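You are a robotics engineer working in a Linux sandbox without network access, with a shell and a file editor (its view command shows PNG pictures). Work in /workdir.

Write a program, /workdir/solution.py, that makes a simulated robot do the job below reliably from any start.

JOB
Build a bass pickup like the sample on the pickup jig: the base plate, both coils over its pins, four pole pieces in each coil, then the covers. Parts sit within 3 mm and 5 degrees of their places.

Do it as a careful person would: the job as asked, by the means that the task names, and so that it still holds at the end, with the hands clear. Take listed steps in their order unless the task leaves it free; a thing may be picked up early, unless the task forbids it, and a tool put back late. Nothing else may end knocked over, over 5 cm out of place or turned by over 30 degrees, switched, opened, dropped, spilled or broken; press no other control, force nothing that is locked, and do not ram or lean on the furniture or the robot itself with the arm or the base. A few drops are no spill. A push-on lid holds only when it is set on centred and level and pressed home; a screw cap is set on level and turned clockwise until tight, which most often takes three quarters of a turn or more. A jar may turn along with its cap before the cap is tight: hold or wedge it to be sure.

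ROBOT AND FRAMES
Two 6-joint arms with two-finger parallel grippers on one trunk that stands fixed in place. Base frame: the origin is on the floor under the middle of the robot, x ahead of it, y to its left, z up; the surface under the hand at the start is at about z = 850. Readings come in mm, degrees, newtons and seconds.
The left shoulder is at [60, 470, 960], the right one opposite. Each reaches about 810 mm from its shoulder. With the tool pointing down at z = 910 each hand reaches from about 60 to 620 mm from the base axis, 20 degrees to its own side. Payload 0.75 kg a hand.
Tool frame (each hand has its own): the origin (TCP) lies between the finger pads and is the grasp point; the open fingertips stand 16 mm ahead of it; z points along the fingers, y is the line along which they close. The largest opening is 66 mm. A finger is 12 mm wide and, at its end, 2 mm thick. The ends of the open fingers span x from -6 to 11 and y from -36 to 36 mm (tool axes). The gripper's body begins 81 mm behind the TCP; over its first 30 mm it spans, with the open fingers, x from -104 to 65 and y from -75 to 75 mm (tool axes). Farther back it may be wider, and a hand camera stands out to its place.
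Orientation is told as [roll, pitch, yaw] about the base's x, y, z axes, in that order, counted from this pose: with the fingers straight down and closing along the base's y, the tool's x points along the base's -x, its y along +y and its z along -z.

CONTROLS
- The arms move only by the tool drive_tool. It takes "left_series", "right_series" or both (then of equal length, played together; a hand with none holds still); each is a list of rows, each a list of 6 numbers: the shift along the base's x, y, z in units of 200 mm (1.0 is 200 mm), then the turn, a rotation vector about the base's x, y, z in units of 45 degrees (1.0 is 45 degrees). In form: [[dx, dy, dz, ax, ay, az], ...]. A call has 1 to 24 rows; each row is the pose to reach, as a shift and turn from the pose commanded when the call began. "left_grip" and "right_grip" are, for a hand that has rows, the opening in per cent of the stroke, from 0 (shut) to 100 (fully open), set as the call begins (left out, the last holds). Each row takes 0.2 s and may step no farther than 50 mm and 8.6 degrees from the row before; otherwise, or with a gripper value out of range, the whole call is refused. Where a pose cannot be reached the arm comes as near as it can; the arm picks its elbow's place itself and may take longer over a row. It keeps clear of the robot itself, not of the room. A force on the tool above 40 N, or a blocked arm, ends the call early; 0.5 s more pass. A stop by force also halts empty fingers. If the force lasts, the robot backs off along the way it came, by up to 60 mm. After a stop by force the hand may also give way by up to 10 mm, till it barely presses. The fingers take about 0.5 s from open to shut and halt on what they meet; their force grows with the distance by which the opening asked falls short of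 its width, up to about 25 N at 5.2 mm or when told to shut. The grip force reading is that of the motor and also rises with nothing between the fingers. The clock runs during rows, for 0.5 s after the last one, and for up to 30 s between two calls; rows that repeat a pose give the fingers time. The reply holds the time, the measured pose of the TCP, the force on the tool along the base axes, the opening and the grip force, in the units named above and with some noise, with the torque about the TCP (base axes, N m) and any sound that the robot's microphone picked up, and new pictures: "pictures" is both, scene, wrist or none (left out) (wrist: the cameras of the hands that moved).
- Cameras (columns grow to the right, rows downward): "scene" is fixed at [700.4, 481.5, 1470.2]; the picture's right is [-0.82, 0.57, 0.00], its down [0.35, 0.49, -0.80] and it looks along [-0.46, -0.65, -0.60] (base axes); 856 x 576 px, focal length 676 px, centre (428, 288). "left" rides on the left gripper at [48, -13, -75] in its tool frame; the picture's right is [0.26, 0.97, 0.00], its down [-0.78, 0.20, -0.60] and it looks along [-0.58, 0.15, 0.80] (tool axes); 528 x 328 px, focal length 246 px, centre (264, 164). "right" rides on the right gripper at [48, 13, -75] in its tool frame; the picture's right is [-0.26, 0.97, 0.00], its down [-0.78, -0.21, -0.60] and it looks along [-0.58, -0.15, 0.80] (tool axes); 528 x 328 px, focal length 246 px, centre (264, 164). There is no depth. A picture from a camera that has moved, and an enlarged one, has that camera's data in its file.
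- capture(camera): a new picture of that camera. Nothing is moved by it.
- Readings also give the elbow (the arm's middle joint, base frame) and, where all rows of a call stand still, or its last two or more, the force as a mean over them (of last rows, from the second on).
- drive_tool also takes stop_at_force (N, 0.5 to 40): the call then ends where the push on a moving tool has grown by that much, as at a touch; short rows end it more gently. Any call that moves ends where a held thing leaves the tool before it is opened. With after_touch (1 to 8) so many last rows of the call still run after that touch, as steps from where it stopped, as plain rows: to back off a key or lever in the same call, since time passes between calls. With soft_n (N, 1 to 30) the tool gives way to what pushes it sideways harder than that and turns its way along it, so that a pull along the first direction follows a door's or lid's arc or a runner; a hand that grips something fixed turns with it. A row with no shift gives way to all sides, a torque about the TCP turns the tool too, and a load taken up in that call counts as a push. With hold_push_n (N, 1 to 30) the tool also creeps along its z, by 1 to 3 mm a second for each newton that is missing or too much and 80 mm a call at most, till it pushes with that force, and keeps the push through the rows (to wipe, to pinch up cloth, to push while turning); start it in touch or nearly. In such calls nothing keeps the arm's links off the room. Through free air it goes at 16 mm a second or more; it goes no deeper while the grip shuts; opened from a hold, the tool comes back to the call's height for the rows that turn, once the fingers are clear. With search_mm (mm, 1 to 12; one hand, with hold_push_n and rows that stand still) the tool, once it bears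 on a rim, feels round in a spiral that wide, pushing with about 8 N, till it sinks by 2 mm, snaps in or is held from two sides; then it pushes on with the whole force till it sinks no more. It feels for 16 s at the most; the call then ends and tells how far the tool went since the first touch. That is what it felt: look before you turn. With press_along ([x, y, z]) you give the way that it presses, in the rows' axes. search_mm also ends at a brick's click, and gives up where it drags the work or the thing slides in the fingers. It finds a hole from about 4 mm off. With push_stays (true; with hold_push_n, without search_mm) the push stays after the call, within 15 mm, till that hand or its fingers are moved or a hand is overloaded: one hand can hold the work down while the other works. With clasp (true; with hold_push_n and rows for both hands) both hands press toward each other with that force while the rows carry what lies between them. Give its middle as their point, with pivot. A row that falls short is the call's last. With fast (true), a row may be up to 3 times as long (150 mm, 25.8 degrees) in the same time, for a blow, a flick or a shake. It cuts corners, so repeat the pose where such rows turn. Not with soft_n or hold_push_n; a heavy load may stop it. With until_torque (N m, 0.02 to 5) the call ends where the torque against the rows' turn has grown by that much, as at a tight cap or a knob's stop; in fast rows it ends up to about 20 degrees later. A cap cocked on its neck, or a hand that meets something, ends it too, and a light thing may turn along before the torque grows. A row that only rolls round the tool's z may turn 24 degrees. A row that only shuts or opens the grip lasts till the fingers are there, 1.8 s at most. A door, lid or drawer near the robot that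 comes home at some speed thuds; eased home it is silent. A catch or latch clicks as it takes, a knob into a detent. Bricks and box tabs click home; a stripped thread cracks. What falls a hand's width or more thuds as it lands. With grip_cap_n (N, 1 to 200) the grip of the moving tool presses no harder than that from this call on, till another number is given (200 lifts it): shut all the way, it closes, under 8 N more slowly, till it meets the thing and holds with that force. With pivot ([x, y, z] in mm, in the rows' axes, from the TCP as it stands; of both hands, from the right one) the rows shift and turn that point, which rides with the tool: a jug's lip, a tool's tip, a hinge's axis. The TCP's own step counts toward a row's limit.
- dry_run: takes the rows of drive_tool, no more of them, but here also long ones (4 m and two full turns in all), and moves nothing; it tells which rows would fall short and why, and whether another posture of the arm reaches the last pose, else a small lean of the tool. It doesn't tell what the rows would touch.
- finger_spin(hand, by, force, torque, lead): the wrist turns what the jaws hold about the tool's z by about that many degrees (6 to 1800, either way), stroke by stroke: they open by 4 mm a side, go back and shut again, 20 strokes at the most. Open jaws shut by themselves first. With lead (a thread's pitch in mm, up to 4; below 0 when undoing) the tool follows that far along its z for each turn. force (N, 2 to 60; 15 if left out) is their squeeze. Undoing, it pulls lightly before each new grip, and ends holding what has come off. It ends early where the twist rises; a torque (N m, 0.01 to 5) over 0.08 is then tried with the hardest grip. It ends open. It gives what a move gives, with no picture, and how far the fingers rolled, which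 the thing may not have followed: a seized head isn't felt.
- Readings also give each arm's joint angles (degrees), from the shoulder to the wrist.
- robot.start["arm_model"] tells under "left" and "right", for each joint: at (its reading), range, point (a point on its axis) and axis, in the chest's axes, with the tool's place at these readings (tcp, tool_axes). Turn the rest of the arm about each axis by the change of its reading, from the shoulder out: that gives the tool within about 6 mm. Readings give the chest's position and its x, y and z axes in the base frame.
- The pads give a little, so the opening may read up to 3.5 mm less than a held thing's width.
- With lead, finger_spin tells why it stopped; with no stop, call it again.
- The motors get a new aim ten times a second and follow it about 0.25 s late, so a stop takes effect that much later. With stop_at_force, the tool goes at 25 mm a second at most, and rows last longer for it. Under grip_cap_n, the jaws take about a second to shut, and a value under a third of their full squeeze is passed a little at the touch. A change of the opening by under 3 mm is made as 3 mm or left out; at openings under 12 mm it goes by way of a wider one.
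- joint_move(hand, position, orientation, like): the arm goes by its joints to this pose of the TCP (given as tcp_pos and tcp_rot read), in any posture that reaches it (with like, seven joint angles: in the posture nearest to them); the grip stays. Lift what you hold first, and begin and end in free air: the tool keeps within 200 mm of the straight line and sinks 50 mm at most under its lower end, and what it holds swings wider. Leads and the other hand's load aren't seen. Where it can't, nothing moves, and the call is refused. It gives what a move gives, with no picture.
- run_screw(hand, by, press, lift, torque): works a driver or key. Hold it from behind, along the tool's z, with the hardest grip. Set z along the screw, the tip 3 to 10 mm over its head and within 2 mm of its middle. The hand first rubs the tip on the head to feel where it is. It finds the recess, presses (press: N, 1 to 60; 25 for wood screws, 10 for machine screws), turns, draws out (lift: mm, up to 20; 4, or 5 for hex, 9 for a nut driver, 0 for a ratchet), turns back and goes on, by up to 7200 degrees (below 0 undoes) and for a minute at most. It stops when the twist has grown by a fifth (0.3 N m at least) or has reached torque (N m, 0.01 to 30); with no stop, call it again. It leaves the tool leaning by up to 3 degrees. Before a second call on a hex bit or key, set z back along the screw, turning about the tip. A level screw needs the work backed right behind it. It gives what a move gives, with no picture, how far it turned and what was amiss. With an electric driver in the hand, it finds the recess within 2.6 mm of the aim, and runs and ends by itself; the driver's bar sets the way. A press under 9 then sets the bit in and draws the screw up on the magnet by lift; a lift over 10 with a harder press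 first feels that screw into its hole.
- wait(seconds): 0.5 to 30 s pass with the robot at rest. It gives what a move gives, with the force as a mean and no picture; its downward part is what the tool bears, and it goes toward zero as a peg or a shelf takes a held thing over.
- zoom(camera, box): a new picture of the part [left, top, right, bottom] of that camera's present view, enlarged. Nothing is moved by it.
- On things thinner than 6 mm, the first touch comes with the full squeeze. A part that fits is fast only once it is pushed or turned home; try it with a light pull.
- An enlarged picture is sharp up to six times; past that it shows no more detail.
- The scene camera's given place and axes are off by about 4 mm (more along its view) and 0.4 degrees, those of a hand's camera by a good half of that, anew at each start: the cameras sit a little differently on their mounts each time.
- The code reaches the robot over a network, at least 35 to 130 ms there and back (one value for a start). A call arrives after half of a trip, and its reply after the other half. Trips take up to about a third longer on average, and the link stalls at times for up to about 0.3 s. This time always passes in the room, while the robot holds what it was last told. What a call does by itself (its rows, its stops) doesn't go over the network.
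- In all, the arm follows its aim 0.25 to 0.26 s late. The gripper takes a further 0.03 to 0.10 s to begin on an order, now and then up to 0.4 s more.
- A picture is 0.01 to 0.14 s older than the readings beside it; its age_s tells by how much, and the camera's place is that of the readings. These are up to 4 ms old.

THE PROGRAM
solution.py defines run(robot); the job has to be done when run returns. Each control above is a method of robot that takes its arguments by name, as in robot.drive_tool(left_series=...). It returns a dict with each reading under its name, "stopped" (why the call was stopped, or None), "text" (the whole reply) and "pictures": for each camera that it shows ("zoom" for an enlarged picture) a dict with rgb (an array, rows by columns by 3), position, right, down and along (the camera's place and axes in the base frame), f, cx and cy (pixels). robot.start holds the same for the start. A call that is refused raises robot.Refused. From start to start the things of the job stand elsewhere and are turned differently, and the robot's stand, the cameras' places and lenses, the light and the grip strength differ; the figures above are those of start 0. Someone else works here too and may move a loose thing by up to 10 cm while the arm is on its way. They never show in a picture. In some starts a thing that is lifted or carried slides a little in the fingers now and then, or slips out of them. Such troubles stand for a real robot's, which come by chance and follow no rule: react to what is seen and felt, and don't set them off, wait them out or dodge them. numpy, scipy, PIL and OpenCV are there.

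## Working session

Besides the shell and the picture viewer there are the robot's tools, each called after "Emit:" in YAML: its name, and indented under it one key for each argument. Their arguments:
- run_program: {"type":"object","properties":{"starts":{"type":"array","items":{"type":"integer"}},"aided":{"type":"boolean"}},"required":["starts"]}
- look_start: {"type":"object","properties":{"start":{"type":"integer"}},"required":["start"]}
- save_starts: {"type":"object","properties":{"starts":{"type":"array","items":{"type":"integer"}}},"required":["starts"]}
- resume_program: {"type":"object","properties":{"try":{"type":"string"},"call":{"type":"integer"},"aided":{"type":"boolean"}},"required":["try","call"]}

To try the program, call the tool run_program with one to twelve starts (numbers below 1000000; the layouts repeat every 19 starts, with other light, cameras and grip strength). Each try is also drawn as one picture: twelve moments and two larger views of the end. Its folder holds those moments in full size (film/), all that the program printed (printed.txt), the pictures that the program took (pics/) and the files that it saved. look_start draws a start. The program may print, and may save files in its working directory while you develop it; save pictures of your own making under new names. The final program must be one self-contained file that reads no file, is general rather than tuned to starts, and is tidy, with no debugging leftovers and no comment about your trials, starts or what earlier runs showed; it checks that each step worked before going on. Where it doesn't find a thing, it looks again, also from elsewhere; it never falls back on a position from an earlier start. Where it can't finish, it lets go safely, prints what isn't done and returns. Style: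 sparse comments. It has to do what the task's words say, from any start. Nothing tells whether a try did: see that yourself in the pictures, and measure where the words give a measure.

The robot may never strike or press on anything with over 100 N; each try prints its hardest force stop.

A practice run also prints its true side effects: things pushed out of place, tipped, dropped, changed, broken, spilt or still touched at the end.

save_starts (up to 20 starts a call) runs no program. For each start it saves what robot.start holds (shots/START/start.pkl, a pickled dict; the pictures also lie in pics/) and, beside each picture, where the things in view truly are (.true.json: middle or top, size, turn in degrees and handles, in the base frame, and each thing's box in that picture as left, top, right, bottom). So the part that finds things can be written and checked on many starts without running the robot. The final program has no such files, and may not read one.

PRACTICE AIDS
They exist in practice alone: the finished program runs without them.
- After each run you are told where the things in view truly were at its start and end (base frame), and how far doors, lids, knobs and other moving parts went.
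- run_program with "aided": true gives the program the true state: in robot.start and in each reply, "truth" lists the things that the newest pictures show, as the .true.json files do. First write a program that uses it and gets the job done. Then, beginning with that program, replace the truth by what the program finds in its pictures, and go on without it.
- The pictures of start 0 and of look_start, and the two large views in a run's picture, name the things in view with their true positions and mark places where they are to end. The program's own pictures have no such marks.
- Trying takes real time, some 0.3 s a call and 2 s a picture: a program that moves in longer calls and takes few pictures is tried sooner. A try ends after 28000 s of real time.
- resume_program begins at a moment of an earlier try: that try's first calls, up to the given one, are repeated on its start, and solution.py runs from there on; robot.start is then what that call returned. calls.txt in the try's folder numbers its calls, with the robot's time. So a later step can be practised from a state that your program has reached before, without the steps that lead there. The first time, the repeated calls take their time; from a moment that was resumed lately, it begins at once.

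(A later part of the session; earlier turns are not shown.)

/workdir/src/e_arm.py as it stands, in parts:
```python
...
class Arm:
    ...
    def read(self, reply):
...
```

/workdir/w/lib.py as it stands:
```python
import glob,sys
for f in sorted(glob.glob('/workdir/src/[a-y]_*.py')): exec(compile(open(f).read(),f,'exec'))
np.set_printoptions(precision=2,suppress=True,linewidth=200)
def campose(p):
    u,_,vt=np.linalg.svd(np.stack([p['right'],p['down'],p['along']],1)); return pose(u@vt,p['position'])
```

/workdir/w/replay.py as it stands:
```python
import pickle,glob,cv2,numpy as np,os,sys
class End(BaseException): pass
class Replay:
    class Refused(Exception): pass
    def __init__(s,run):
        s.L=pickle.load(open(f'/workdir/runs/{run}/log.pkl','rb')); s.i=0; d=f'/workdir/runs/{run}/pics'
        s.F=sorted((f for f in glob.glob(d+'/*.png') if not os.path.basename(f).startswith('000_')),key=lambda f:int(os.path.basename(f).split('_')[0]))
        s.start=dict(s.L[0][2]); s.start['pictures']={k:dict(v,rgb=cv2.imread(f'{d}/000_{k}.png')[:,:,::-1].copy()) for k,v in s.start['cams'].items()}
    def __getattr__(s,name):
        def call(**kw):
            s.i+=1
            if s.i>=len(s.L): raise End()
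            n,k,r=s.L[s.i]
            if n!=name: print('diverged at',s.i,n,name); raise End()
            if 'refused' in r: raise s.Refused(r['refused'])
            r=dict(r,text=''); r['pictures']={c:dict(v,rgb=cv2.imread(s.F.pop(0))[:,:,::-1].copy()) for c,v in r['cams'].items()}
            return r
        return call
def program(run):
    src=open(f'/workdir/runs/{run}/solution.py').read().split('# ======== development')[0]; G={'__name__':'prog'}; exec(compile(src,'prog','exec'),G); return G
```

View /workdir/w/m.png

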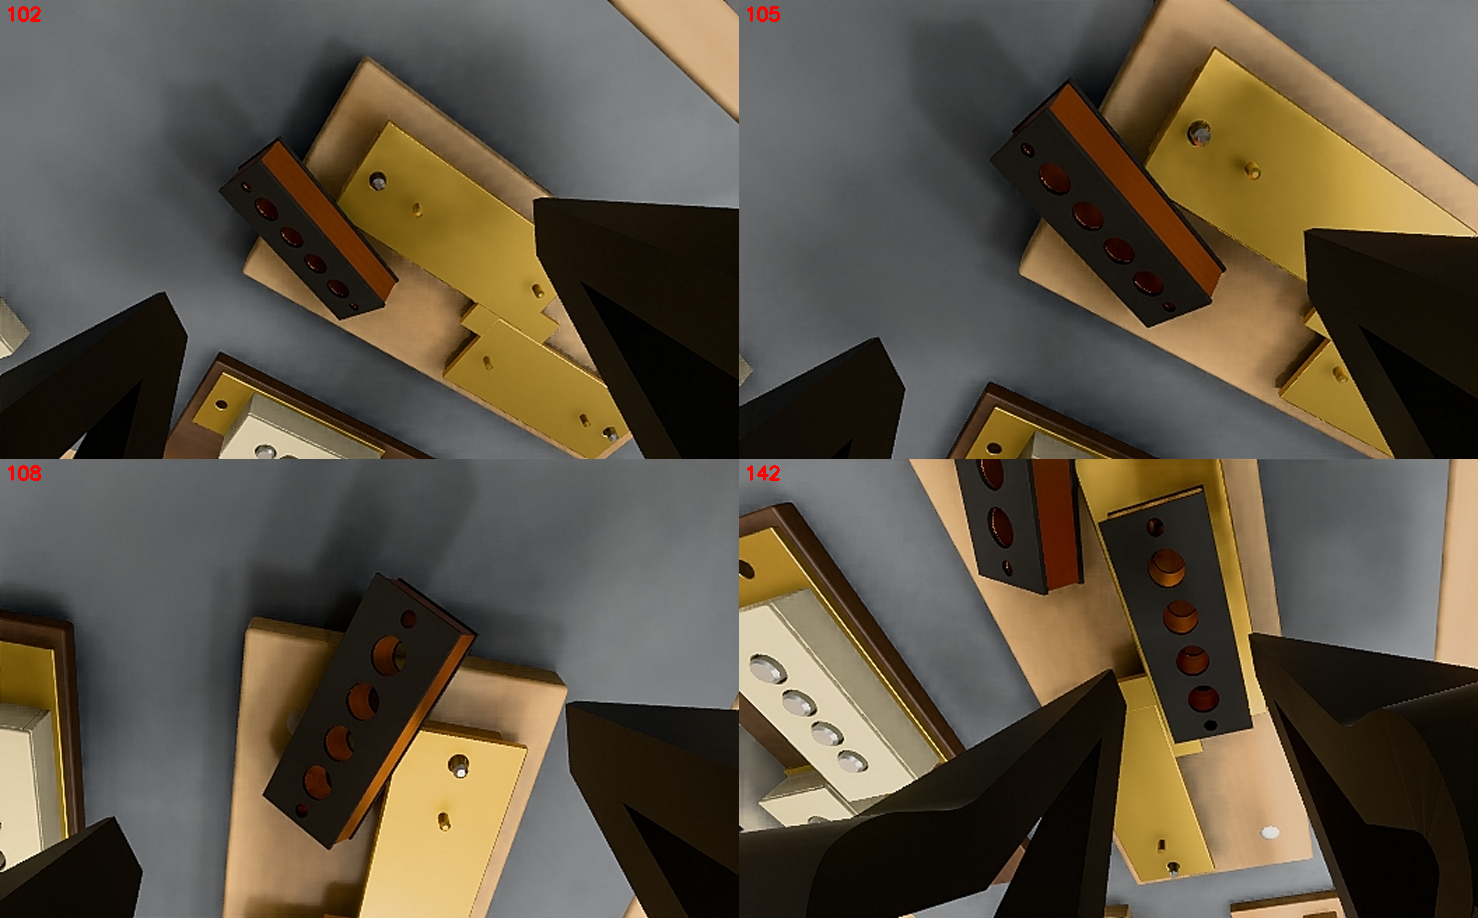

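```bash
cd /workdir/w; cat t27.py; sed -n 1,30p t28.py; python3 - <<'E'
import json,glob
f=sorted(glob.glob('/workdir/shots/4/pics/*scene.true.json'))[0]
print(open(f).read()[:900])
E
grep -E 'REFUSED' ../runs/014_start27/trace.txt ../runs/014_start35/trace.txt | cut -c1-520; awk -F'[][ ]' '$2>=250 && $2<=300' ../runs/014_start27/trace.txt | cut -c1-150
```

```text
from replay import *
for run in sys.argv[1:]:
    G=program(run); D=[]; f=G['detect']
    def g(world,picture,kind,area=G['BENCH'],askew=False,**kw):
        if kind=='pole' and world.lacks(kind):
            T,moves=picture.source.camera(); A=G['adjoint'](np.linalg.inv(T))@moves; s=picture.source.slot
            scene=picture.source.__class__.__name__=='Scene'
            if not(scene and (not askew or sum(d['scene'] for d in D)>=3)):
              D.append(dict(run=run,n=rb.i,rgb=picture.rgb,f=picture.f,centre=picture.centre,mask=np.packbits(picture.mask),T=T.copy(),cov=A@world.P[np.ix_(s,s)]@A.T,things=[(t.kind,t.T.copy()) for t in world.things],area=area,scene=scene))
        return f(world,picture,kind,area,askew,**kw)
    G['detect']=g
    rb=Replay(run)
    try: G['run'](rb)
    except End: print('ended early')
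    pickle.dump(D,open(f'det_{run}.pkl','wb')); print(run,len(D),flush=True)
from lib import *
import pickle,time
class Src:
    def __init__(s,T): s.T=T
    def camera(s): return s.T,adjoint(s.T)
    def nudge(s,x): s.T=s.T@twist(x)
def setup(d):
    w=World(); src=w.add(Src(d['T']),d['cov']+1e-9*np.eye(6))
    for k,T in d['things']: w.add(Thing(k,T),RESTING)
    p=Picture(d['rgb'],d['f'],d['centre'],src,np.unpackbits(d['mask'])[:d['rgb'].size//3].reshape(d['rgb'].shape[:2])>0)
    return w,p
if __name__=='__main__':
  false=[]
  for d in pickle.load(open('det_012_start4.pkl','rb')):
    w,p=setup(d); t0=time.time(); fresh=unexplained(w,p); area=BENCH if d['scene'] else d['area']
    true=np.array([437,22] if d['n']<756 else [417,53]); o=[]
    for T in scan_rods(fresh,d['T'],LYING,gleam,area,30 if d['scene'] else 4):
        T=supported(w,Thing('pole',T),d['T'][:3,3]); s=Sighting(w,fresh,'pole',T); m=s.thing.middle
        r=(gleam(fresh,inv(d['T'])@T)[0],gleam(fresh,s.fit.M)[0],s.merit,s.fit.quality)
        if norm(m[:2]-true)<9: o.append('(%d,%d) g %.2f %.2f lik %.2f q %.2f shift %.1f'%(*m[:2],*r,norm((s.T-T)[:3,3])))
        else: false.append((*r,*m[:2],d['n']))
    if o: print(d['n'],'scene' if d['scene'] else '','%.1fs'%(time.time()-t0),*o[:1])
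  false=np.array(false); print(false[np.argsort(-false[:,0]-false[:,2])[:10]])
{"time_s": 0.0, "things": [{"name": "base plate", "centre": [362.0, -10.0, 867.0], "size": [161.0, 68.0, 9.0], "yaw": -91.0, "tilt": 0, "foot_top_z": [863.0, 872.0], "box": [438, 322, 544, 405]}, {"name": "pickup coil", "centre": [328.0, -362.0, 857.0], "size": [62.0, 24.0, 14.0], "yaw": 83.0, "tilt": 0, "foot_top_z": [850.0, 864.0], "box": [285, 247, 323, 276]}, {"name": "pickup cover", "centre": [429.0, -356.0, 858.0], "size": [68.0, 30.0, 17.0], "yaw": 108.0, "tilt": 0, "foot_top_z": [850.0, 867.0], "box": [232, 280, 285, 309]}, {"name": "pole piece", "centre": [304.0, 5.0, 859.0], "size": [8.0, 8.0, 19.0], "yaw": 81.0, "tilt": 0, "foot_top_z": [850.0, 869.0], "box": [517, 336, 524, 349]}, {"name": "pole piece", "centre": [414.0, 161.0, 859.0], "size": [8.0, 8.0, 19.0], "yaw": 21.0, "tilt": 0, "foot_top_z": [850.0, 869.0], "box": [592, 444, 602, 459]}, {"name": "pole piece", "centre":
../runs/014_start27/trace.txt:[259 336s] REFUSED joint_move {'hand': 'left', 'position': [490.08669995315563, 39.936748478023745, 978.3935376817441], 'like': [45.177162341013066, 38.91871868446319, 0.0, 49.52678630681295, -0.5574298445359499, 70.0156349804393, 6.4148194333754835], 'orientation': [-1.930558083635023, -21.463232292272565, -38.48729044702672]} it found no way there; nothing moved
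../runs/014_start27/trace.txt:[261 340s] REFUSED joint_move {'hand': 'left', 'position': [451.17659929142417, -18.826320518080223, 951.9472089266183], 'like': [44.615690518959966, 41.4654467862904, 0.0, 53.40564257971732, 24.528864839685845, 62.13098075152433, 127.47029411140483], 'orientation': [-1.7079741472606356, 32.71172177302324, 89.50858069362772]} it found no way there; nothing moved
../runs/014_start35/trace.txt:[328 320s] REFUSED joint_move {'hand': 'right', 'position': [464.6886030665358, -135.05587933260273, 964.5077094418132], 'like': [43.80918077216091, 32.12960899383644, 0.0, 62.180926609620755, -11.200166494948672, 81.54738901001159, 62.17657963803777], 'orientation': [-1.6969931960167406, -11.753747151568444, -16.943074194323998]} it found no way there; nothing moved
[251 330s]    match pole q 0.58 n 50 chi 1 [-0.   0.3  0. ] [-0. -0. -0.]
[252 331s]       move l [540.9 108.1 879. ] miss [ 0.1 -0.9  0.9] off 0.9 F [1.4, -1.8, 3.1] w 20.4
[253 331s]       move l [540.9 108.1 879. ] miss [-0.7  0.3 -1.9] off 0.7 F [3.4, -4.4, -2.0] w 20.4
[254 332s]       move l [540.9 108.1 870. ] miss [-0.3  0.3  0.2] off 0.4 F [1.4, -1.9, 1.8] w 20.4
[255 333s]     grip l 0 -> 6.6
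[256 334s]       move l [540.9 108.7 869.9] miss [-0.2 -0.1 -0.2] off 0.3 F [0.1, 0.1, -2.9] w 6.6
[257 335s]       move l [540.9 108.7 881.3] miss [ 0.1 -0.1 -0.7] off 0.1 F [-0.1, -0.8, -3.0] w 6.6
[258 336s]       move l [540.9 108.7 895.3] miss [-0.2  0.1  0. ] off 0.3 F [-0.1, -0.3, -3.6] w 6.6
[258 336s] picked [-0.1  0.  11.3] yaw -180.0 tilt 29.9
[259 336s]       move l [540.6 108.9 929.3] miss [-0.1  0.  -0.5] off 0.1 F [-0.8, -0.9, -2.5] w 6.6
[259 336s] REFUSED joint_move {'hand': 'left', 'position': [490.08669995315563, 39.936748478023745, 978.3935376817441], 'like': [45.177162341013066, 3
[261 340s]       move l [487.8  45.6 930.1] miss [4.  0.9 5.6] off 4.2 F [7.5, -9.6, 0.9] w 6.6
[261 340s] REFUSED joint_move {'hand': 'left', 'position': [451.17659929142417, -18.826320518080223, 951.9472089266183], 'like': [44.615690518959966, 
[263 343s]       move l [447.9 -24.4 929.3] miss [ -2.    0.9 -20.7] off 2.6 F [9.6, -8.8, -0.2] w 6.6
[264 344s]       move l [447.9 -24.4 914.5] miss [-0.5 -0.8 -0.4] off 1.0 F [8.9, -8.3, 0.4] w 6.6
[266 345s]    in hand q 0.52 0.52 0.53 n 53 change [ 0.1  0.1 -0.1] [-0.  0.  0.] wide [ 0.1 -1.2  0. ]
[266 345s]    match jig q 0.69 n 21 chi 1 [-0.1  0.2  0.3] [ 0.1  0.1 -0.1]
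[266 345s]    match plate q 0.52 n 39 chi 1 [-0.1  0.   0.1] [ 0.  -0.   0.2]
[266 345s]    match coil q 0.64 n 56 chi 5 [ 0.2 -0.3 -0.1] [ 0.1  0.  -0.1]
[266 345s]    match coil q 0.61 n 56 chi 0 [-0.1  0.   0. ] [ 0. -0. -0.]
[267 346s]       move l [447.8 -24.3 905.4] miss [-0.3  0.1 -0.4] off 0.3 F [-0.9, 0.6, 2.3] w 6.6
[268 347s]       move l [447.8 -24.3 901.4] miss [ 0.3 -1.   0.1] off 1.1 F [0.4, -1.2, 0.8] w 6.6
[269 348s]       move l [447.8 -24.3 901.4] miss [ 0.2 -0.8  0.2] off 0.9 F [8.9, -7.7, -1.4] w 6.6
[271 349s]    in hand q 0.49 0.50 0.51 n 53 change [ 0.1  0.1 -0.1] [-0.  0. -0.] wide [-0.  -0.1 -0. ]
[271 349s]    match jig q 0.63 n 21 chi 0 [-0. -0.  0.] [-0.  0. -0.]
[271 349s]    match plate q 0.50 n 41 chi 1 [ 0.2  0.  -0. ] [ 0. -0.  0.]
[271 349s]    match coil q 0.59 n 65 chi 2 [ 0.2 -0.1 -0.1] [ 0.  0. -0.]
[271 349s]    match coil q 0.61 n 56 chi 0 [-0.  0. -0.] [ 0. -0.  0.]
[272 350s]       move l [447.8 -24.3 900.8] miss [-0.5  0.8 -2.7] off 0.9 F [-2.6, 2.8, 0.9] w 6.6
[273 351s]       move l [447.8 -24.3 900.8] miss [ 0.3  1.  -0.9] off 1.1 F [-5.7, 6.3, -1.3] w 6.6
[274 352s]       move l [447.8 -24.3 900.8] miss [-0.  -0.7  2.2] off 0.8 F [0.0, 0.0, 1.1] w 6.6
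[275 352s]       move l [447.8 -24.3 900.8] miss [ 0.4  0.  -0.3] off 0.4 F [0.8, -0.2, 1.3] w 6.6
[276 353s]       move l [447.8 -24.3 895.3] miss [0.1 0.9 0.9] off 1.0 F [0.6, -0.6, 1.7] w 6.6
[277 354s]       move l [447.8 -24.3 891.2] miss [0.1 0.7 0.9] off 0.7 F [1.0, 0.1, 1.8] w 6.6
[278 355s]       move l [447.9 -23.6 891.9] miss [ 0.5 -0.2  0.3] off 0.6 F [3.9, -4.0, 1.3] w 6.6
[279 356s]     grip l 15.0 -> 14.4
[280 356s]       move l [447.6 -23.7 891.8] miss [ 0.3  0.7 -1. ] off 0.7 F [1.0, -1.4, -2.7] w 14.4
[281 357s]       move l [447.6 -23.7 903.2] miss [0.5 0.5 1.1] off 0.7 F [2.5, -3.3, -1.9] w 14.4
[282 358s]       move l [447.6 -23.7 915.2] miss [ 0.2  0.4 -1. ] off 0.4 F [0.4, -0.1, -3.2] w 14.4
[284 359s]    match jig q 0.63 n 31 chi 1 [-0.   0.2  0.1] [ 0.1  0.  -0.1]
[284 359s]    match plate q 0.50 n 57 chi 1 [0.2 0.  0.1] [ 0.  -0.   0.2]
[284 359s]    match coil q 0.59 n 104 chi 2 [ 0.5 -0.1 -0. ] [ 0.  -0.   0.1]
[284 359s]    match coil q 0.61 n 63 chi 0 [ 0.  -0.   0.1] [ 0. -0.  0.]
[284 359s]    match pole q 0.52 n 38 chi 1 [-0.  -0.3  0. ] [ 0. -0.  0.]
[284 359s]    match pole q 0.53 n 38 chi 1 [-0.1 -0.3  0. ] [ 0. -0.  0.]
[284 359s] PLACED pole [0.3  0.01]
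[284 359s] ROUTE pole [541.5 150.1 859.3] yaw 179.6 tilt 22.9 cost 8.3 left spot [356.  52. 850.] yaw 90.5 tilt 0.0
[285 385s]       move l [538.5 151.3 920.2] miss [-0.4 -0.   0.8] off 0.4 F [7.3, -6.1, -1.0] w 14.4
[286 386s]       move l [538.5 151.3 914.8] miss [-0.4  0.4  0.9] off 0.6 F [0.4, -1.4, 2.5] w 14.4
[287 387s]     grip l 20.0 -> 19.5
[289 388s]    match pole q 0.40 n 51 chi 9 [-0.9  1.5  0.8] [ 1.1 -1.   0.1]
[289 388s]    match pole+ q 0.55 n 51 chi 155 [-1.7  4.   1.1] [8.9 1.5 0. ]
[289 388s] NOT PICKED
[289 388s] ROUTE pole [542.2 146.7 861.2] yaw 179.9 tilt 28.3 cost 8.2 left spot [356.  52. 850.] yaw 90.4 tilt 0.0
[290 412s]       move l [539.  149.2 920.8] miss [-0.1  0.5  0.4] off 0.5 F [7.6, -4.8, 0.0] w 19.5
[291 413s]       move l [539.  149.2 916.5] miss [0.1 0.1 1.4] off 0.1 F [1.0, -0.1, 2.2] w 19.5
[293 414s]    match pole q 0.58 n 54 chi 1 [-0.2  0.1  0. ] [ 0.3 -0.5 -0. ]
[294 415s]       move l [539.  149.2 889.5] miss [-0.9 -0.7  1. ] off 1.2 F [2.0, -1.2, 2.4] w 19.5
[296 416s]    match pole q 0.65 n 54 chi 2 [-0.1 -0.1 -0.6] [-0.1 -0.   0. ]
[297 417s]       move l [539.2 149.1 882.1] miss [-0.5 -1.   0.4] off 1.1 F [0.6, 0.2, 2.3] w 19.5
[298 418s]       move l [539.2 149.1 882.1] miss [ 0.2  0.2 -0.2] off 0.3 F [0.8, -0.4, 0.5] w 19.5
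[299 418s]       move l [539.2 149.1 868.2] miss [0.  0.5 0.3] off 0.5 F [-0.7, -0.8, 1.7] w 19.5
[300 419s]     grip l 0 -> 6.3
```

```bash
cd /workdir; ls; wc -l src/*; ls runs | tail -30; cat w/build.sh
```

```text
pics
runs
shots
solution.py
src
src_013
src_v1
start0
w
  190 src/a_geom.py
  242 src/b_vis.py
  206 src/c_world.py
  157 src/d_find.py
  279 src/e_arm.py
  173 src/f_plan.py
  402 src/g_job.py
   94 src/z_dbg.py
 1743 total
012_start0
012_start13
012_start4
012_start6
012_start8
012_start9
013_start20
013_start21
013_start22
013_start24
013_start26
013_start29
013_start30
013_start31
013_start33
013_start34
013_start36
013_start37
014_start20
014_start23
014_start24
014_start27
014_start31
014_start35
014_start37
014_start38
014_start39
014_start40
014_start41
014_start43
#!/bin/sh
cd /workdir/src
if [ "$1" = final ]; then cat [a-y]_*.py > ../solution.py; else cat [a-z]_*.py > ../solution.py; fi
python3 -c "import ast;ast.parse(open('/workdir/solution.py').read())" && wc -l ../solution.py
```

```bash
cd /workdir; cat src/a_geom.py src/b_vis.py
```

```text
"""Builds a bass pickup on its jig: base plate, two coils, eight pole pieces, two covers.

Known shapes are fitted to the edges in the pictures. One Kalman filter holds the poses of the
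things together with the errors of the arms and cameras, so each look also calibrates the robot.
Lengths are in mm and angles in radians.
"""
import functools
import itertools

import cv2
import numpy as np
from numpy.linalg import inv, norm
from scipy import fft
from scipy.spatial import ConvexHull
from scipy.spatial.transform import Rotation

DEG = np.pi / 180
TABLE = 850.0
UP = np.array([0.0, 0.0, 1.0])


class Mishap(Exception):
    """A step did not work out."""


class Loss(Mishap):
    """A part is not where it should be."""


# ---------------------------------------------------------------- poses

def pose(R=None, p=(0, 0, 0)):
    T = np.eye(4)
    T[:3, 3] = p
    if R is not None:
        T[:3, :3] = R
    return T


def turn(v):
    return Rotation.from_rotvec(v).as_matrix()


def flat(x, y, z, yaw=0.0):
    return pose(turn(UP * yaw), (x, y, z))


def raised(T, dz):
    return pose(p=UP * dz) @ T


def apply(T, X):
    return np.asarray(X, float) @ T[:3, :3].T + T[:3, 3]


def twist(x):
    return pose(turn(x[3:]), x[:3])


def untwist(T):
    return np.r_[T[:3, 3], Rotation.from_matrix(T[:3, :3]).as_rotvec()]


def adjoint(T):
    R = T[:3, :3]
    return np.block([[R, np.cross(T[:3, 3], R.T).T], [np.zeros((3, 3)), R]])


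def rebased(S, T):
    """The covariance of a twist about the frame T, as one about the frame that T is given in."""
    return adjoint(T) @ S @ adjoint(T).T


def yaw_of(T):
    return np.arctan2(T[1, 0], T[0, 0])


def is_lying(T):
    return abs(T[2, 2]) < 0.7


def is_leaning(T):
    return 0.1 < abs(T[2, 2]) < 0.99


def unit(v):
    return np.asarray(v, float) / (norm(v) + 1e-12)


def spread(*sigmas):
    """Covariance of a twist from three lengths and three angles in degrees."""
    return np.diag(np.square(np.array(sigmas) * [1, 1, 1, DEG, DEG, DEG]))


# ---------------------------------------------------------------- shapes
# An edge is a row of point, tangent and the normal of a face that has to be in view.
# Each shape has its origin in the middle of its underside and its length along x.

def line(a, b, n, face=UP):
    a, b = np.array(a, float), np.array(b, float)
    s = (np.arange(n)[:, None] + 0.75) / (n + 0.5)
    return np.hstack([a + s * (b - a), np.tile(np.r_[unit(b - a), face], (n, 1))])


def arc(x, y, z, r, n, middle=0.0, width=2 * np.pi, face=UP):
    a = middle + width * ((np.arange(n) + 0.5) / n - 0.5)
    out = np.stack([np.cos(a), np.sin(a), 0 * a], 1)
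    return np.hstack([out * r + [x, y, z], np.cross(UP, out), np.tile(face, (n, 1))])


class Shape:
    def __init__(self, boxes, circles=(), step=2.5):
        """boxes: x, y, length, width, bottom, top; circles: x, y, z, radius, points."""
        edges = [arc(*c) for c in circles]
        for x, y, length, width, bottom, top in boxes:
            corners = np.array([(-1, -1), (1, -1), (1, 1), (-1, 1)]) * [length / 2, width / 2] + [x, y]
            for a, b in zip(corners, np.roll(corners, -1, 0)):
                n = int(norm(b - a) / step)
                edges += [line([*a, top], [*b, top], n),
                          line([*a, bottom], [*b, bottom], n // 2, np.cross(unit([*(b - a), 0]), UP))]
        self.rows = np.vstack(edges)
        self.low = np.array([(x - l / 2, y - w / 2, z) for x, y, l, w, z, _ in boxes])
        self.high = np.array([(x + l / 2, y + w / 2, z) for x, y, l, w, _, z in boxes])
        self.size = self.high.max(0) * [2, 2, 1]
        self.corners = np.array(list(itertools.product((-0.5, 0.5), (-0.5, 0.5), (0, 1)))) * self.size
        sideways = np.c_[np.cross(self.rows[:, 3:6], UP)[:, :2] * 0.6, np.full(len(self.rows), -0.1)]
        inner = [self.distance(self.rows[:, :3] + sideways * [s, s, 1]) < 0 for s in (1, -1)]
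        on_circle = np.arange(len(self.rows)) < sum(c[4] for c in circles)
        self.rows = self.rows[on_circle | ~(inner[0] & inner[1]) | (self.rows[:, 8] < 0.5)]

    def distance(self, X):
        outside = np.maximum(self.low - X[:, None], X[:, None] - self.high)
        return (norm(np.maximum(outside, 0), axis=2) + np.minimum(outside.max(2), 0)).min(1)

    def edges(self, eye):
        return self.rows

    def hides(self, eye, X):
        rays = (X - eye)[:, None] + 1e-9
        a, b = (self.low + 0.3 - eye) / rays, (self.high - 0.3 - eye) / rays
        enter, leave = np.minimum(a, b).max(2), np.maximum(a, b).min(2)
        return ((enter < leave) & (enter < 1) & (leave > 0)).any(1)


class Rod(Shape):
    """A chamfered cylinder, whose outline depends on where it is seen from."""

    def __init__(self, radius, length, chamfer):
        self.radius, self.length, self.chamfer = radius, length, chamfer
        super().__init__([(0, 0, 2 * radius, 2 * radius, 0, length)])

    def distance(self, X):
        outside = np.c_[norm(X[:, :2], axis=1) - self.radius, np.abs(X[:, 2] - self.length / 2) - self.length / 2]
        return norm(np.maximum(outside, 0), axis=1) + np.minimum(outside.max(1), 0)

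    def edges(self, eye):
        r, c = self.radius, self.chamfer
        near, far, out = (self.length, 0, 1) if eye[2] > self.length / 2 else (0, self.length, -1)
        face, toward = unit(eye), np.arctan2(eye[1], eye[0])
        side = r * np.array([-np.sin(toward), np.cos(toward)])
        steep = abs(eye[2] - near) / norm(eye - UP * near)
        rows = [line([*s, near - out * c], [*s, far + out * c], 12, face) for s in (side, -side)]
        rows.append(arc(0, 0, far + out * c, r, 8, toward, 2.6, face))
        if steep > 0.3:
            rows.append(arc(0, 0, near, r - c, 20, face=face))
        rows.append(arc(0, 0, near - out * c, r, 12, toward, 2 * np.pi if steep > 0.8 else 3.4, face))
        return np.vstack(rows)


SIDES = (1, -1)
WIDTHS = {'plate': 34.0, 'coil': 24.0, 'cover': 30.0, 'pole': 8.0}
BORES = (-18, -6, 6, 18)
SOCKETS = [(x, y) for x in (-60, -20, 20, 60) for y in (-20, 20)]
SOCKET_FLOOR = 8.0
REST_HEIGHT = 13.0
SHAPES = {
    'jig': Shape([(0, 0, 190, 85, 0, 12)] + [(40.2 * s, -17 * s, 80, 22, 12, 20) for s in SIDES],
                 [c for s in SIDES for c in ((73 * s, 26 * s, 12, 4, 10), (73 * s, -17 * s, 27.2, 2, 8))], 4.5),
    'plate': Shape([(37 * s, -17 * s, 86, 33.6, 0, 3) for s in SIDES] + [(0, 0, 32, 20, 0, 3)],
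                   [(73 * s, -17 * s, 3, 2.65, 12) for s in SIDES], 3.5),
    'rest': Shape([(0, 0, 150, 60, 0, 6)] + [(40 * s, -17 * s, 48, 18, 6, 13) for s in SIDES], step=4),
    'holder': Shape([(0, 0, 160, 70, 0, 14)], [(x, y, 14, 4.75, 10) for x, y in SOCKETS], 4.5),
    'coil': Shape([(0, 0, 62, 24, 0, 14)],
                  [(x, 0, 14, 4.35, 16) for x in BORES] + [(27 * s, 0, 14, 1.85, 8) for s in SIDES]),
    'cover': Shape([(0, 0, 68, 30, 0, 16.3)], [(x, 0, 16.3, 4.8, 16) for x in BORES]),
    'pole': Rod(4.0, 19.0, 0.9),
    'sample': Shape([(0, 0, 170, 75, 0, 8), (0, 39.5, 100, 3, 0, 55)] + [(37 * s, -17 * s, 86, 33.6, 8, 11) for s in SIDES]
                    + [(30 * s, -17 * s, 68, 30, 11, 27.3) for s in SIDES],
                    [(30 * s + x, -17 * s, 27.3, 4.8, 14) for s in SIDES for x in BORES], 3.5),
}


# ---------------------------------------------------------------- pictures

class Picture:
    def __init__(self, rgb, f, centre, source, mask=None):
        self.rgb, self.f, self.centre, self.source = rgb, float(f), np.array(centre, float), source
        self.size = np.array(rgb.shape[1::-1])
        self.mask = np.zeros(rgb.shape[:2], bool) if mask is None else mask
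        self.cache = {}

    @classmethod
    def of(cls, shot, source):
        return cls(np.asarray(shot['rgb'], np.uint8), shot['f'], (shot['cx'] - 0.5, shot['cy'] - 0.5), source)

    def pixels(self, X):
        return X[..., :2] * (self.f / np.maximum(X[..., 2:], 1.0)) + self.centre.astype(X.dtype)

    def shows(self, uv, margin=3):
        ok = ((uv > margin) & (uv < self.size - 1 - margin)).all(-1)
        ok[ok] = ~self.mask[uv[ok][:, 1].astype(int), uv[ok][:, 0].astype(int)]
        return ok

    def around(self, uv, margin):
        a = np.clip(uv.min(0) - margin, 0, self.size - 16).astype(int)
        b = np.clip(uv.max(0) + margin, a + 16, self.size).astype(int)
        window = np.s_[a[1]:b[1], a[0]:b[0]]
        return Picture(self.rgb[window], self.f, self.centre - a, self.source, self.mask[window])

    def masked(self, mask):
        return Picture(self.rgb, self.f, self.centre, self.source, mask > 0)

    def soft(self, sigma):
        if sigma not in self.cache:
            self.cache[sigma] = cv2.GaussianBlur(self.rgb.astype(np.float32), (0, 0), sigma)
        return self.cache[sigma]

    def whiteness(self, sigma):
        sigma = usual_blur(sigma)
        if ('white', sigma) not in self.cache:
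            self.cache['white', sigma] = cv2.GaussianBlur(self.rgb.min(2).astype(np.float32), (0, 0), sigma) * ~self.mask
        return self.cache['white', sigma]

    def grain(self, sigma):
        """Edge directions as cosine and sine of the doubled angle, scaled by local prominence."""
        sigma = usual_blur(sigma)
        if ('grain', sigma) not in self.cache:
            gx, gy = (cv2.Sobel(self.soft(sigma), cv2.CV_32F, *d) * (sigma / 8) for d in ((1, 0), (0, 1)))
            energy = (gx * gx + gy * gy).sum(2) * ~self.mask
            weight = ~self.mask / (energy + cv2.GaussianBlur(energy, (0, 0), 3 * sigma) + 3)
            both = [(gy * gy - gx * gx).sum(2) * weight, -2 * (gx * gy).sum(2) * weight]
            self.cache['grain', sigma] = np.dstack(both).astype(np.float32)
        return self.cache['grain', sigma]

    def project(self, M, edges):
        """Camera points, pixels and pixel tangents of edges at the pose M in the camera's frame."""
        X = apply(M, edges[:, :3])
        uv = self.pixels(X)
        along = self.pixels(X + 0.1 * edges[:, 3:6] @ M[:3, :3].T) - uv
        return X, uv, along / (norm(along, axis=1, keepdims=True) + 1e-9)

    def agreement(self, uv, along, sigma):
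        """For each row of pixel sets, how well edges with the given tangents show there."""
        doubled = np.stack([along[:, 0] ** 2 - along[:, 1] ** 2, 2 * along[:, 0] * along[:, 1]], 1)
        return sample(self.grain(sigma), uv).reshape(len(uv), -1) @ doubled.ravel() / len(along)

    def nearest_edges(self, uv, along, radius):
        """Offsets along the normals to the most likely edge; NaN where there is none."""
        normal = along[:, ::-1] * [1, -1]
        steps = np.arange(-radius - 1, radius + 2)
        grid = uv[:, None] + steps[:, None] * normal[:, None]
        image = self.soft(0.8 if radius < 7 else 1.4)
        profile = sum(sample(image, grid + k * along[:, None]) for k in (-1.5, 0, 1.5))
        slope = norm(profile[:, 2:] - profile[:, :-2], axis=2) / 6
        slope *= sample((~self.mask).astype(np.float32), grid)[:, 1:-1] > 0.99
        a, b, c = slope[:, :-2], slope[:, 1:-1], slope[:, 2:]
        peaks = b * ((b >= a) & (b > c) & (b > 2) & (a * c > 0))
        best = np.argmax(np.sqrt(peaks) * np.exp(-(steps[2:-2] / radius) ** 2), 1)
        at = np.arange(len(uv)), best
        offset = steps[2:-2][best] + 0.5 * (a[at] - c[at]) / np.minimum(a[at] - 2 * b[at] + c[at], -1e-6)
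        return np.where(peaks[at] > 0, offset, np.nan), normal


def usual_blur(sigma):
    return 1.25 ** round(np.log(max(sigma, 0.8)) / np.log(1.25))


def sample(image, uv):
    return cv2.remap(image, uv.astype(np.float32), None, cv2.INTER_LINEAR)


def pixel_jacobian(picture, M, edges, X, normal):
    a = picture.f / X[:, 2:] * np.c_[normal, -(normal * X[:, :2]).sum(1) / X[:, 2]] @ M[:3, :3]
    return np.c_[a, np.cross(edges[:, :3], a)]


class Fit:
    """A pose in a camera's frame, with the quadratic form of what the edges say about it."""

    def __init__(self, M, quality=0.0, seen=0, H=None, b=None):
        self.M, self.quality, self.seen, self.H, self.b = M, quality, seen, H, b


def refine(picture, M, prior, S, outline, radius):
    """Pulls the edges onto the picture, from M, under the prior pose with covariance S."""
    stiffness = inv(S)
    for reach in np.geomspace(max(radius, 3), 3, 4).round().astype(int):
        edges = outline(M)
        _, uv, along = picture.project(M, edges)
        keep = picture.shows(uv)
        if keep.sum() < 12:
            return Fit(M)
        edges, uv, along = edges[keep], uv[keep], along[keep]
        offset, normal = picture.nearest_edges(uv, along, reach)
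        found = np.isfinite(offset)
        target = uv + np.nan_to_num(offset)[:, None] * normal
        for scale in (0.5, 0.3, 0.22, 0.22):
            X = apply(M, edges[:, :3])
            miss = ((target - picture.pixels(X)) * normal).sum(1)
            J = pixel_jacobian(picture, M, edges, X, normal)
            weight = found / (1 + (miss / (scale * reach)) ** 2) ** 2 * (4 / reach) ** 2
            H, b = J.T @ (J * weight[:, None]), J.T @ (weight * miss)
            step = np.linalg.solve(H + stiffness, b - stiffness @ untwist(inv(prior) @ M))
            M = M @ twist(step)
    _, uv, along = picture.project(M, edges)
    quality = picture.agreement(uv[None], along, 0.12 * picture.f / norm(M[:3, 3]))[0]
    return Fit(M, quality, len(edges), H, b - H @ step)


def locate(picture, prior, S, outline, step):
    """Tries many poses drawn from the prior on blurred edges and refines the best few."""
    edges = outline(prior)
    if len(edges) < 12:
        return Fit(prior)
    X, uv, along = picture.project(prior, edges)
    step *= picture.f / norm(X.mean(0))
    root = np.linalg.cholesky(S)
    J = pixel_jacobian(picture, prior, edges, X, along[:, ::-1] * [1, -1]) @ root
    widths = np.linalg.svd(J, compute_uv=False) / np.sqrt(len(edges))
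    picture = picture.around(uv, 20 + 6 * norm(widths))
    if widths[0] < 0.5 * step:
        return refine(picture, prior, prior, S, outline, 3 + 4 * widths[0])
    count = int(min(30000, 60 * np.prod(np.maximum(1, 2 * widths / step))))
    draws = np.random.default_rng(0).normal(0, 1.25, (count, 6))
    draws[0] = 0
    few = np.linspace(0, len(edges) - 1, min(len(edges), 110)).astype(int)
    X, moves = X[few].astype(np.float32), (draws @ root.T).astype(np.float32)
    levers = np.stack([np.broadcast_to(e, (len(few), 3)) for e in np.eye(3)]
                      + [np.cross(e, edges[few, :3]) for e in np.eye(3)]) @ prior[:3, :3].T
    levers = levers.reshape(6, -1).astype(np.float32)
    scores = np.concatenate([
        picture.agreement(picture.pixels(X + (part @ levers).reshape(len(part), -1, 3)), along[few], 0.8 * step)
        for part in np.array_split(moves, 1 + count // 4000)]) - 0.002 * (draws ** 2).sum(1)
    fits = []
    for _ in range(1 + min(6, count // 300)):
        best = np.argmax(scores)
        fit = refine(picture, prior @ twist(moves[best].astype(float)), prior, S, outline, 2.5 * step)
        miss = np.linalg.solve(root, untwist(inv(prior) @ fit.M))
        fits.append((fit.quality * min(1, fit.seen / (0.6 * max(picture.shows(picture.project(prior, edges)[1]).sum(), 1)))
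                     - 0.002 * miss @ miss, len(fits), fit))
        scores[norm((draws - draws[best]) @ np.linalg.qr(J)[1].T, axis=1) < 0.8 * step * np.sqrt(len(edges))] = -9
    return max(fits)[2]


def peaks(scores, count, gap):
    """Row and column of the highest separate peaks."""
    scores, found = scores.copy(), []
    for _ in range(count):
        row, column = np.unravel_index(np.argmax(scores), scores.shape)
        found.append((row, column))
        cv2.circle(scores, (int(column), int(row)), gap, -9, -1)
    return found


def ground_grid(area, z, step):
    x, y = np.meshgrid(np.arange(area[0], area[1], step), np.arange(area[2], area[3], step))
    return np.dstack([x, y, np.full(x.shape, z)])


def scan_tops(picture, camera, shape, base, area, count):
    """Likely poses of a flat-topped shape, from its top edges in a view from above."""
    rows = shape.rows[shape.rows[:, 8] > 0.5]
    heights, tally = np.unique(rows[:, 2], return_counts=True)
    rows = rows[rows[:, 2] == heights[np.argmax(tally)]]
    step = 1.4 if shape.size[0] < 100 else 2.5
    grid = ground_grid(area, base + rows[0, 2], step)
    X = apply(inv(camera), grid)
    uv = picture.pixels(X)
    blur = round(max(0.8, 0.4 * step * picture.f / np.median(norm(X, axis=2))), 1)
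    above = Picture(sample(picture.soft(blur), uv), 1, (0, 0), None, ~picture.shows(uv, 8))
    half = int(norm(shape.size[:2]) / 2 / step) + 2
    padded = [fft.next_fast_len(n + half) for n in grid.shape[:2]]
    spectrum = fft.fft2(above.grain(0.8).view(np.complex64)[..., 0], padded)
    best, best_yaw = np.full(grid.shape[:2], -9, np.float32), np.zeros(grid.shape[:2])
    for yaw in np.arange(0, np.pi, 1.6 / half):
        u, v = (rows[:, :3] @ turn(UP * yaw).T / step)[:, :2].round().astype(int).T
        kernel = np.zeros(padded, np.complex64)
        np.add.at(kernel, (-v, -u), np.exp(-2j * (np.arctan2(rows[:, 4], rows[:, 3]) + yaw)) / len(rows))
        score = fft.ifft2(spectrum * fft.fft2(kernel)).real[:grid.shape[0], :grid.shape[1]]
        best_yaw[score > best] = yaw
        best = np.maximum(best, score)
    return [flat(*grid[at][:2], base, best_yaw[at]) for at in peaks(best, count, int(20 / step))]


def gleam(picture, M, moves):
    """For each shift of a lying pole piece, how much lighter its back is than all around it."""
    eye = inv(M)[:3, 3]
    spots = [(0, 3.5), (0, 9.5), (0, 15.5), (0, -4.5), (0, 23.5), (-7, 6), (-7, 13), (7, 6), (7, 13)]
    X = apply(M, [aside * unit([-eye[1], eye[0], 0]) + along * UP for aside, along in spots]).astype(np.float32)
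    light = sample(picture.whiteness(1.3 * picture.f / M[2, 3]), picture.pixels(X + moves))
    back, around = light[:, :3].min(1), light[:, 3:].max(1)
    return np.clip((back - around) / (back + 20), 0, 1) * (light > 0).all(1)


def rod_outline(picture, M, moves):
    """For each shift of a pole piece, how well both its flanks and its ends show."""
    edges = SHAPES['pole'].edges(inv(M)[:3, 3])
    flank = np.abs(edges[:, 5]) > 0.9
    X, _, along = picture.project(M, edges)
    flanks, ends = (np.maximum(0, picture.agreement(picture.pixels(X[part].astype(np.float32) + moves),
                                                    along[part], 0.5 * picture.f / M[2, 3]))
                    for part in (np.flatnonzero(flank)[1::3], np.flatnonzero(~flank)[::2]))
    return np.sqrt(flanks) * ends


def scan_rods(picture, camera, stances, rate, area, count):
    """The best rated poses of a pole piece in any of the stances, which are poses above the base's origin."""
    grid = ground_grid(area, 0.0, 1.0)
    best, best_stance = np.full(grid.shape[:2], -9, np.float32), np.zeros(grid.shape[:2], int)
    for row, column in itertools.product(range(0, grid.shape[0], 60), range(0, grid.shape[1], 60)):
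        window = np.s_[row:row + 60, column:column + 60]
        shifts = grid[window].reshape(-1, 3)
        moves = ((shifts - shifts.mean(0)) @ camera[:3, :3]).astype(np.float32)[:, None]
        for k, stance in enumerate(stances):
            M = inv(camera) @ pose(p=shifts.mean(0)) @ stance
            uv = picture.pixels(M[:3, 3])
            if M[2, 3] < 40 or (uv < -200).any() or (uv > picture.size + 200).any():
                break
            score = rate(picture, M, moves).reshape(best[window].shape)
            best_stance[window][score > best[window]] = k
            best[window] = np.maximum(best[window], score)
    return [pose(p=grid[at]) @ stances[best_stance[at]] for at in peaks(best, count, 7)]
```

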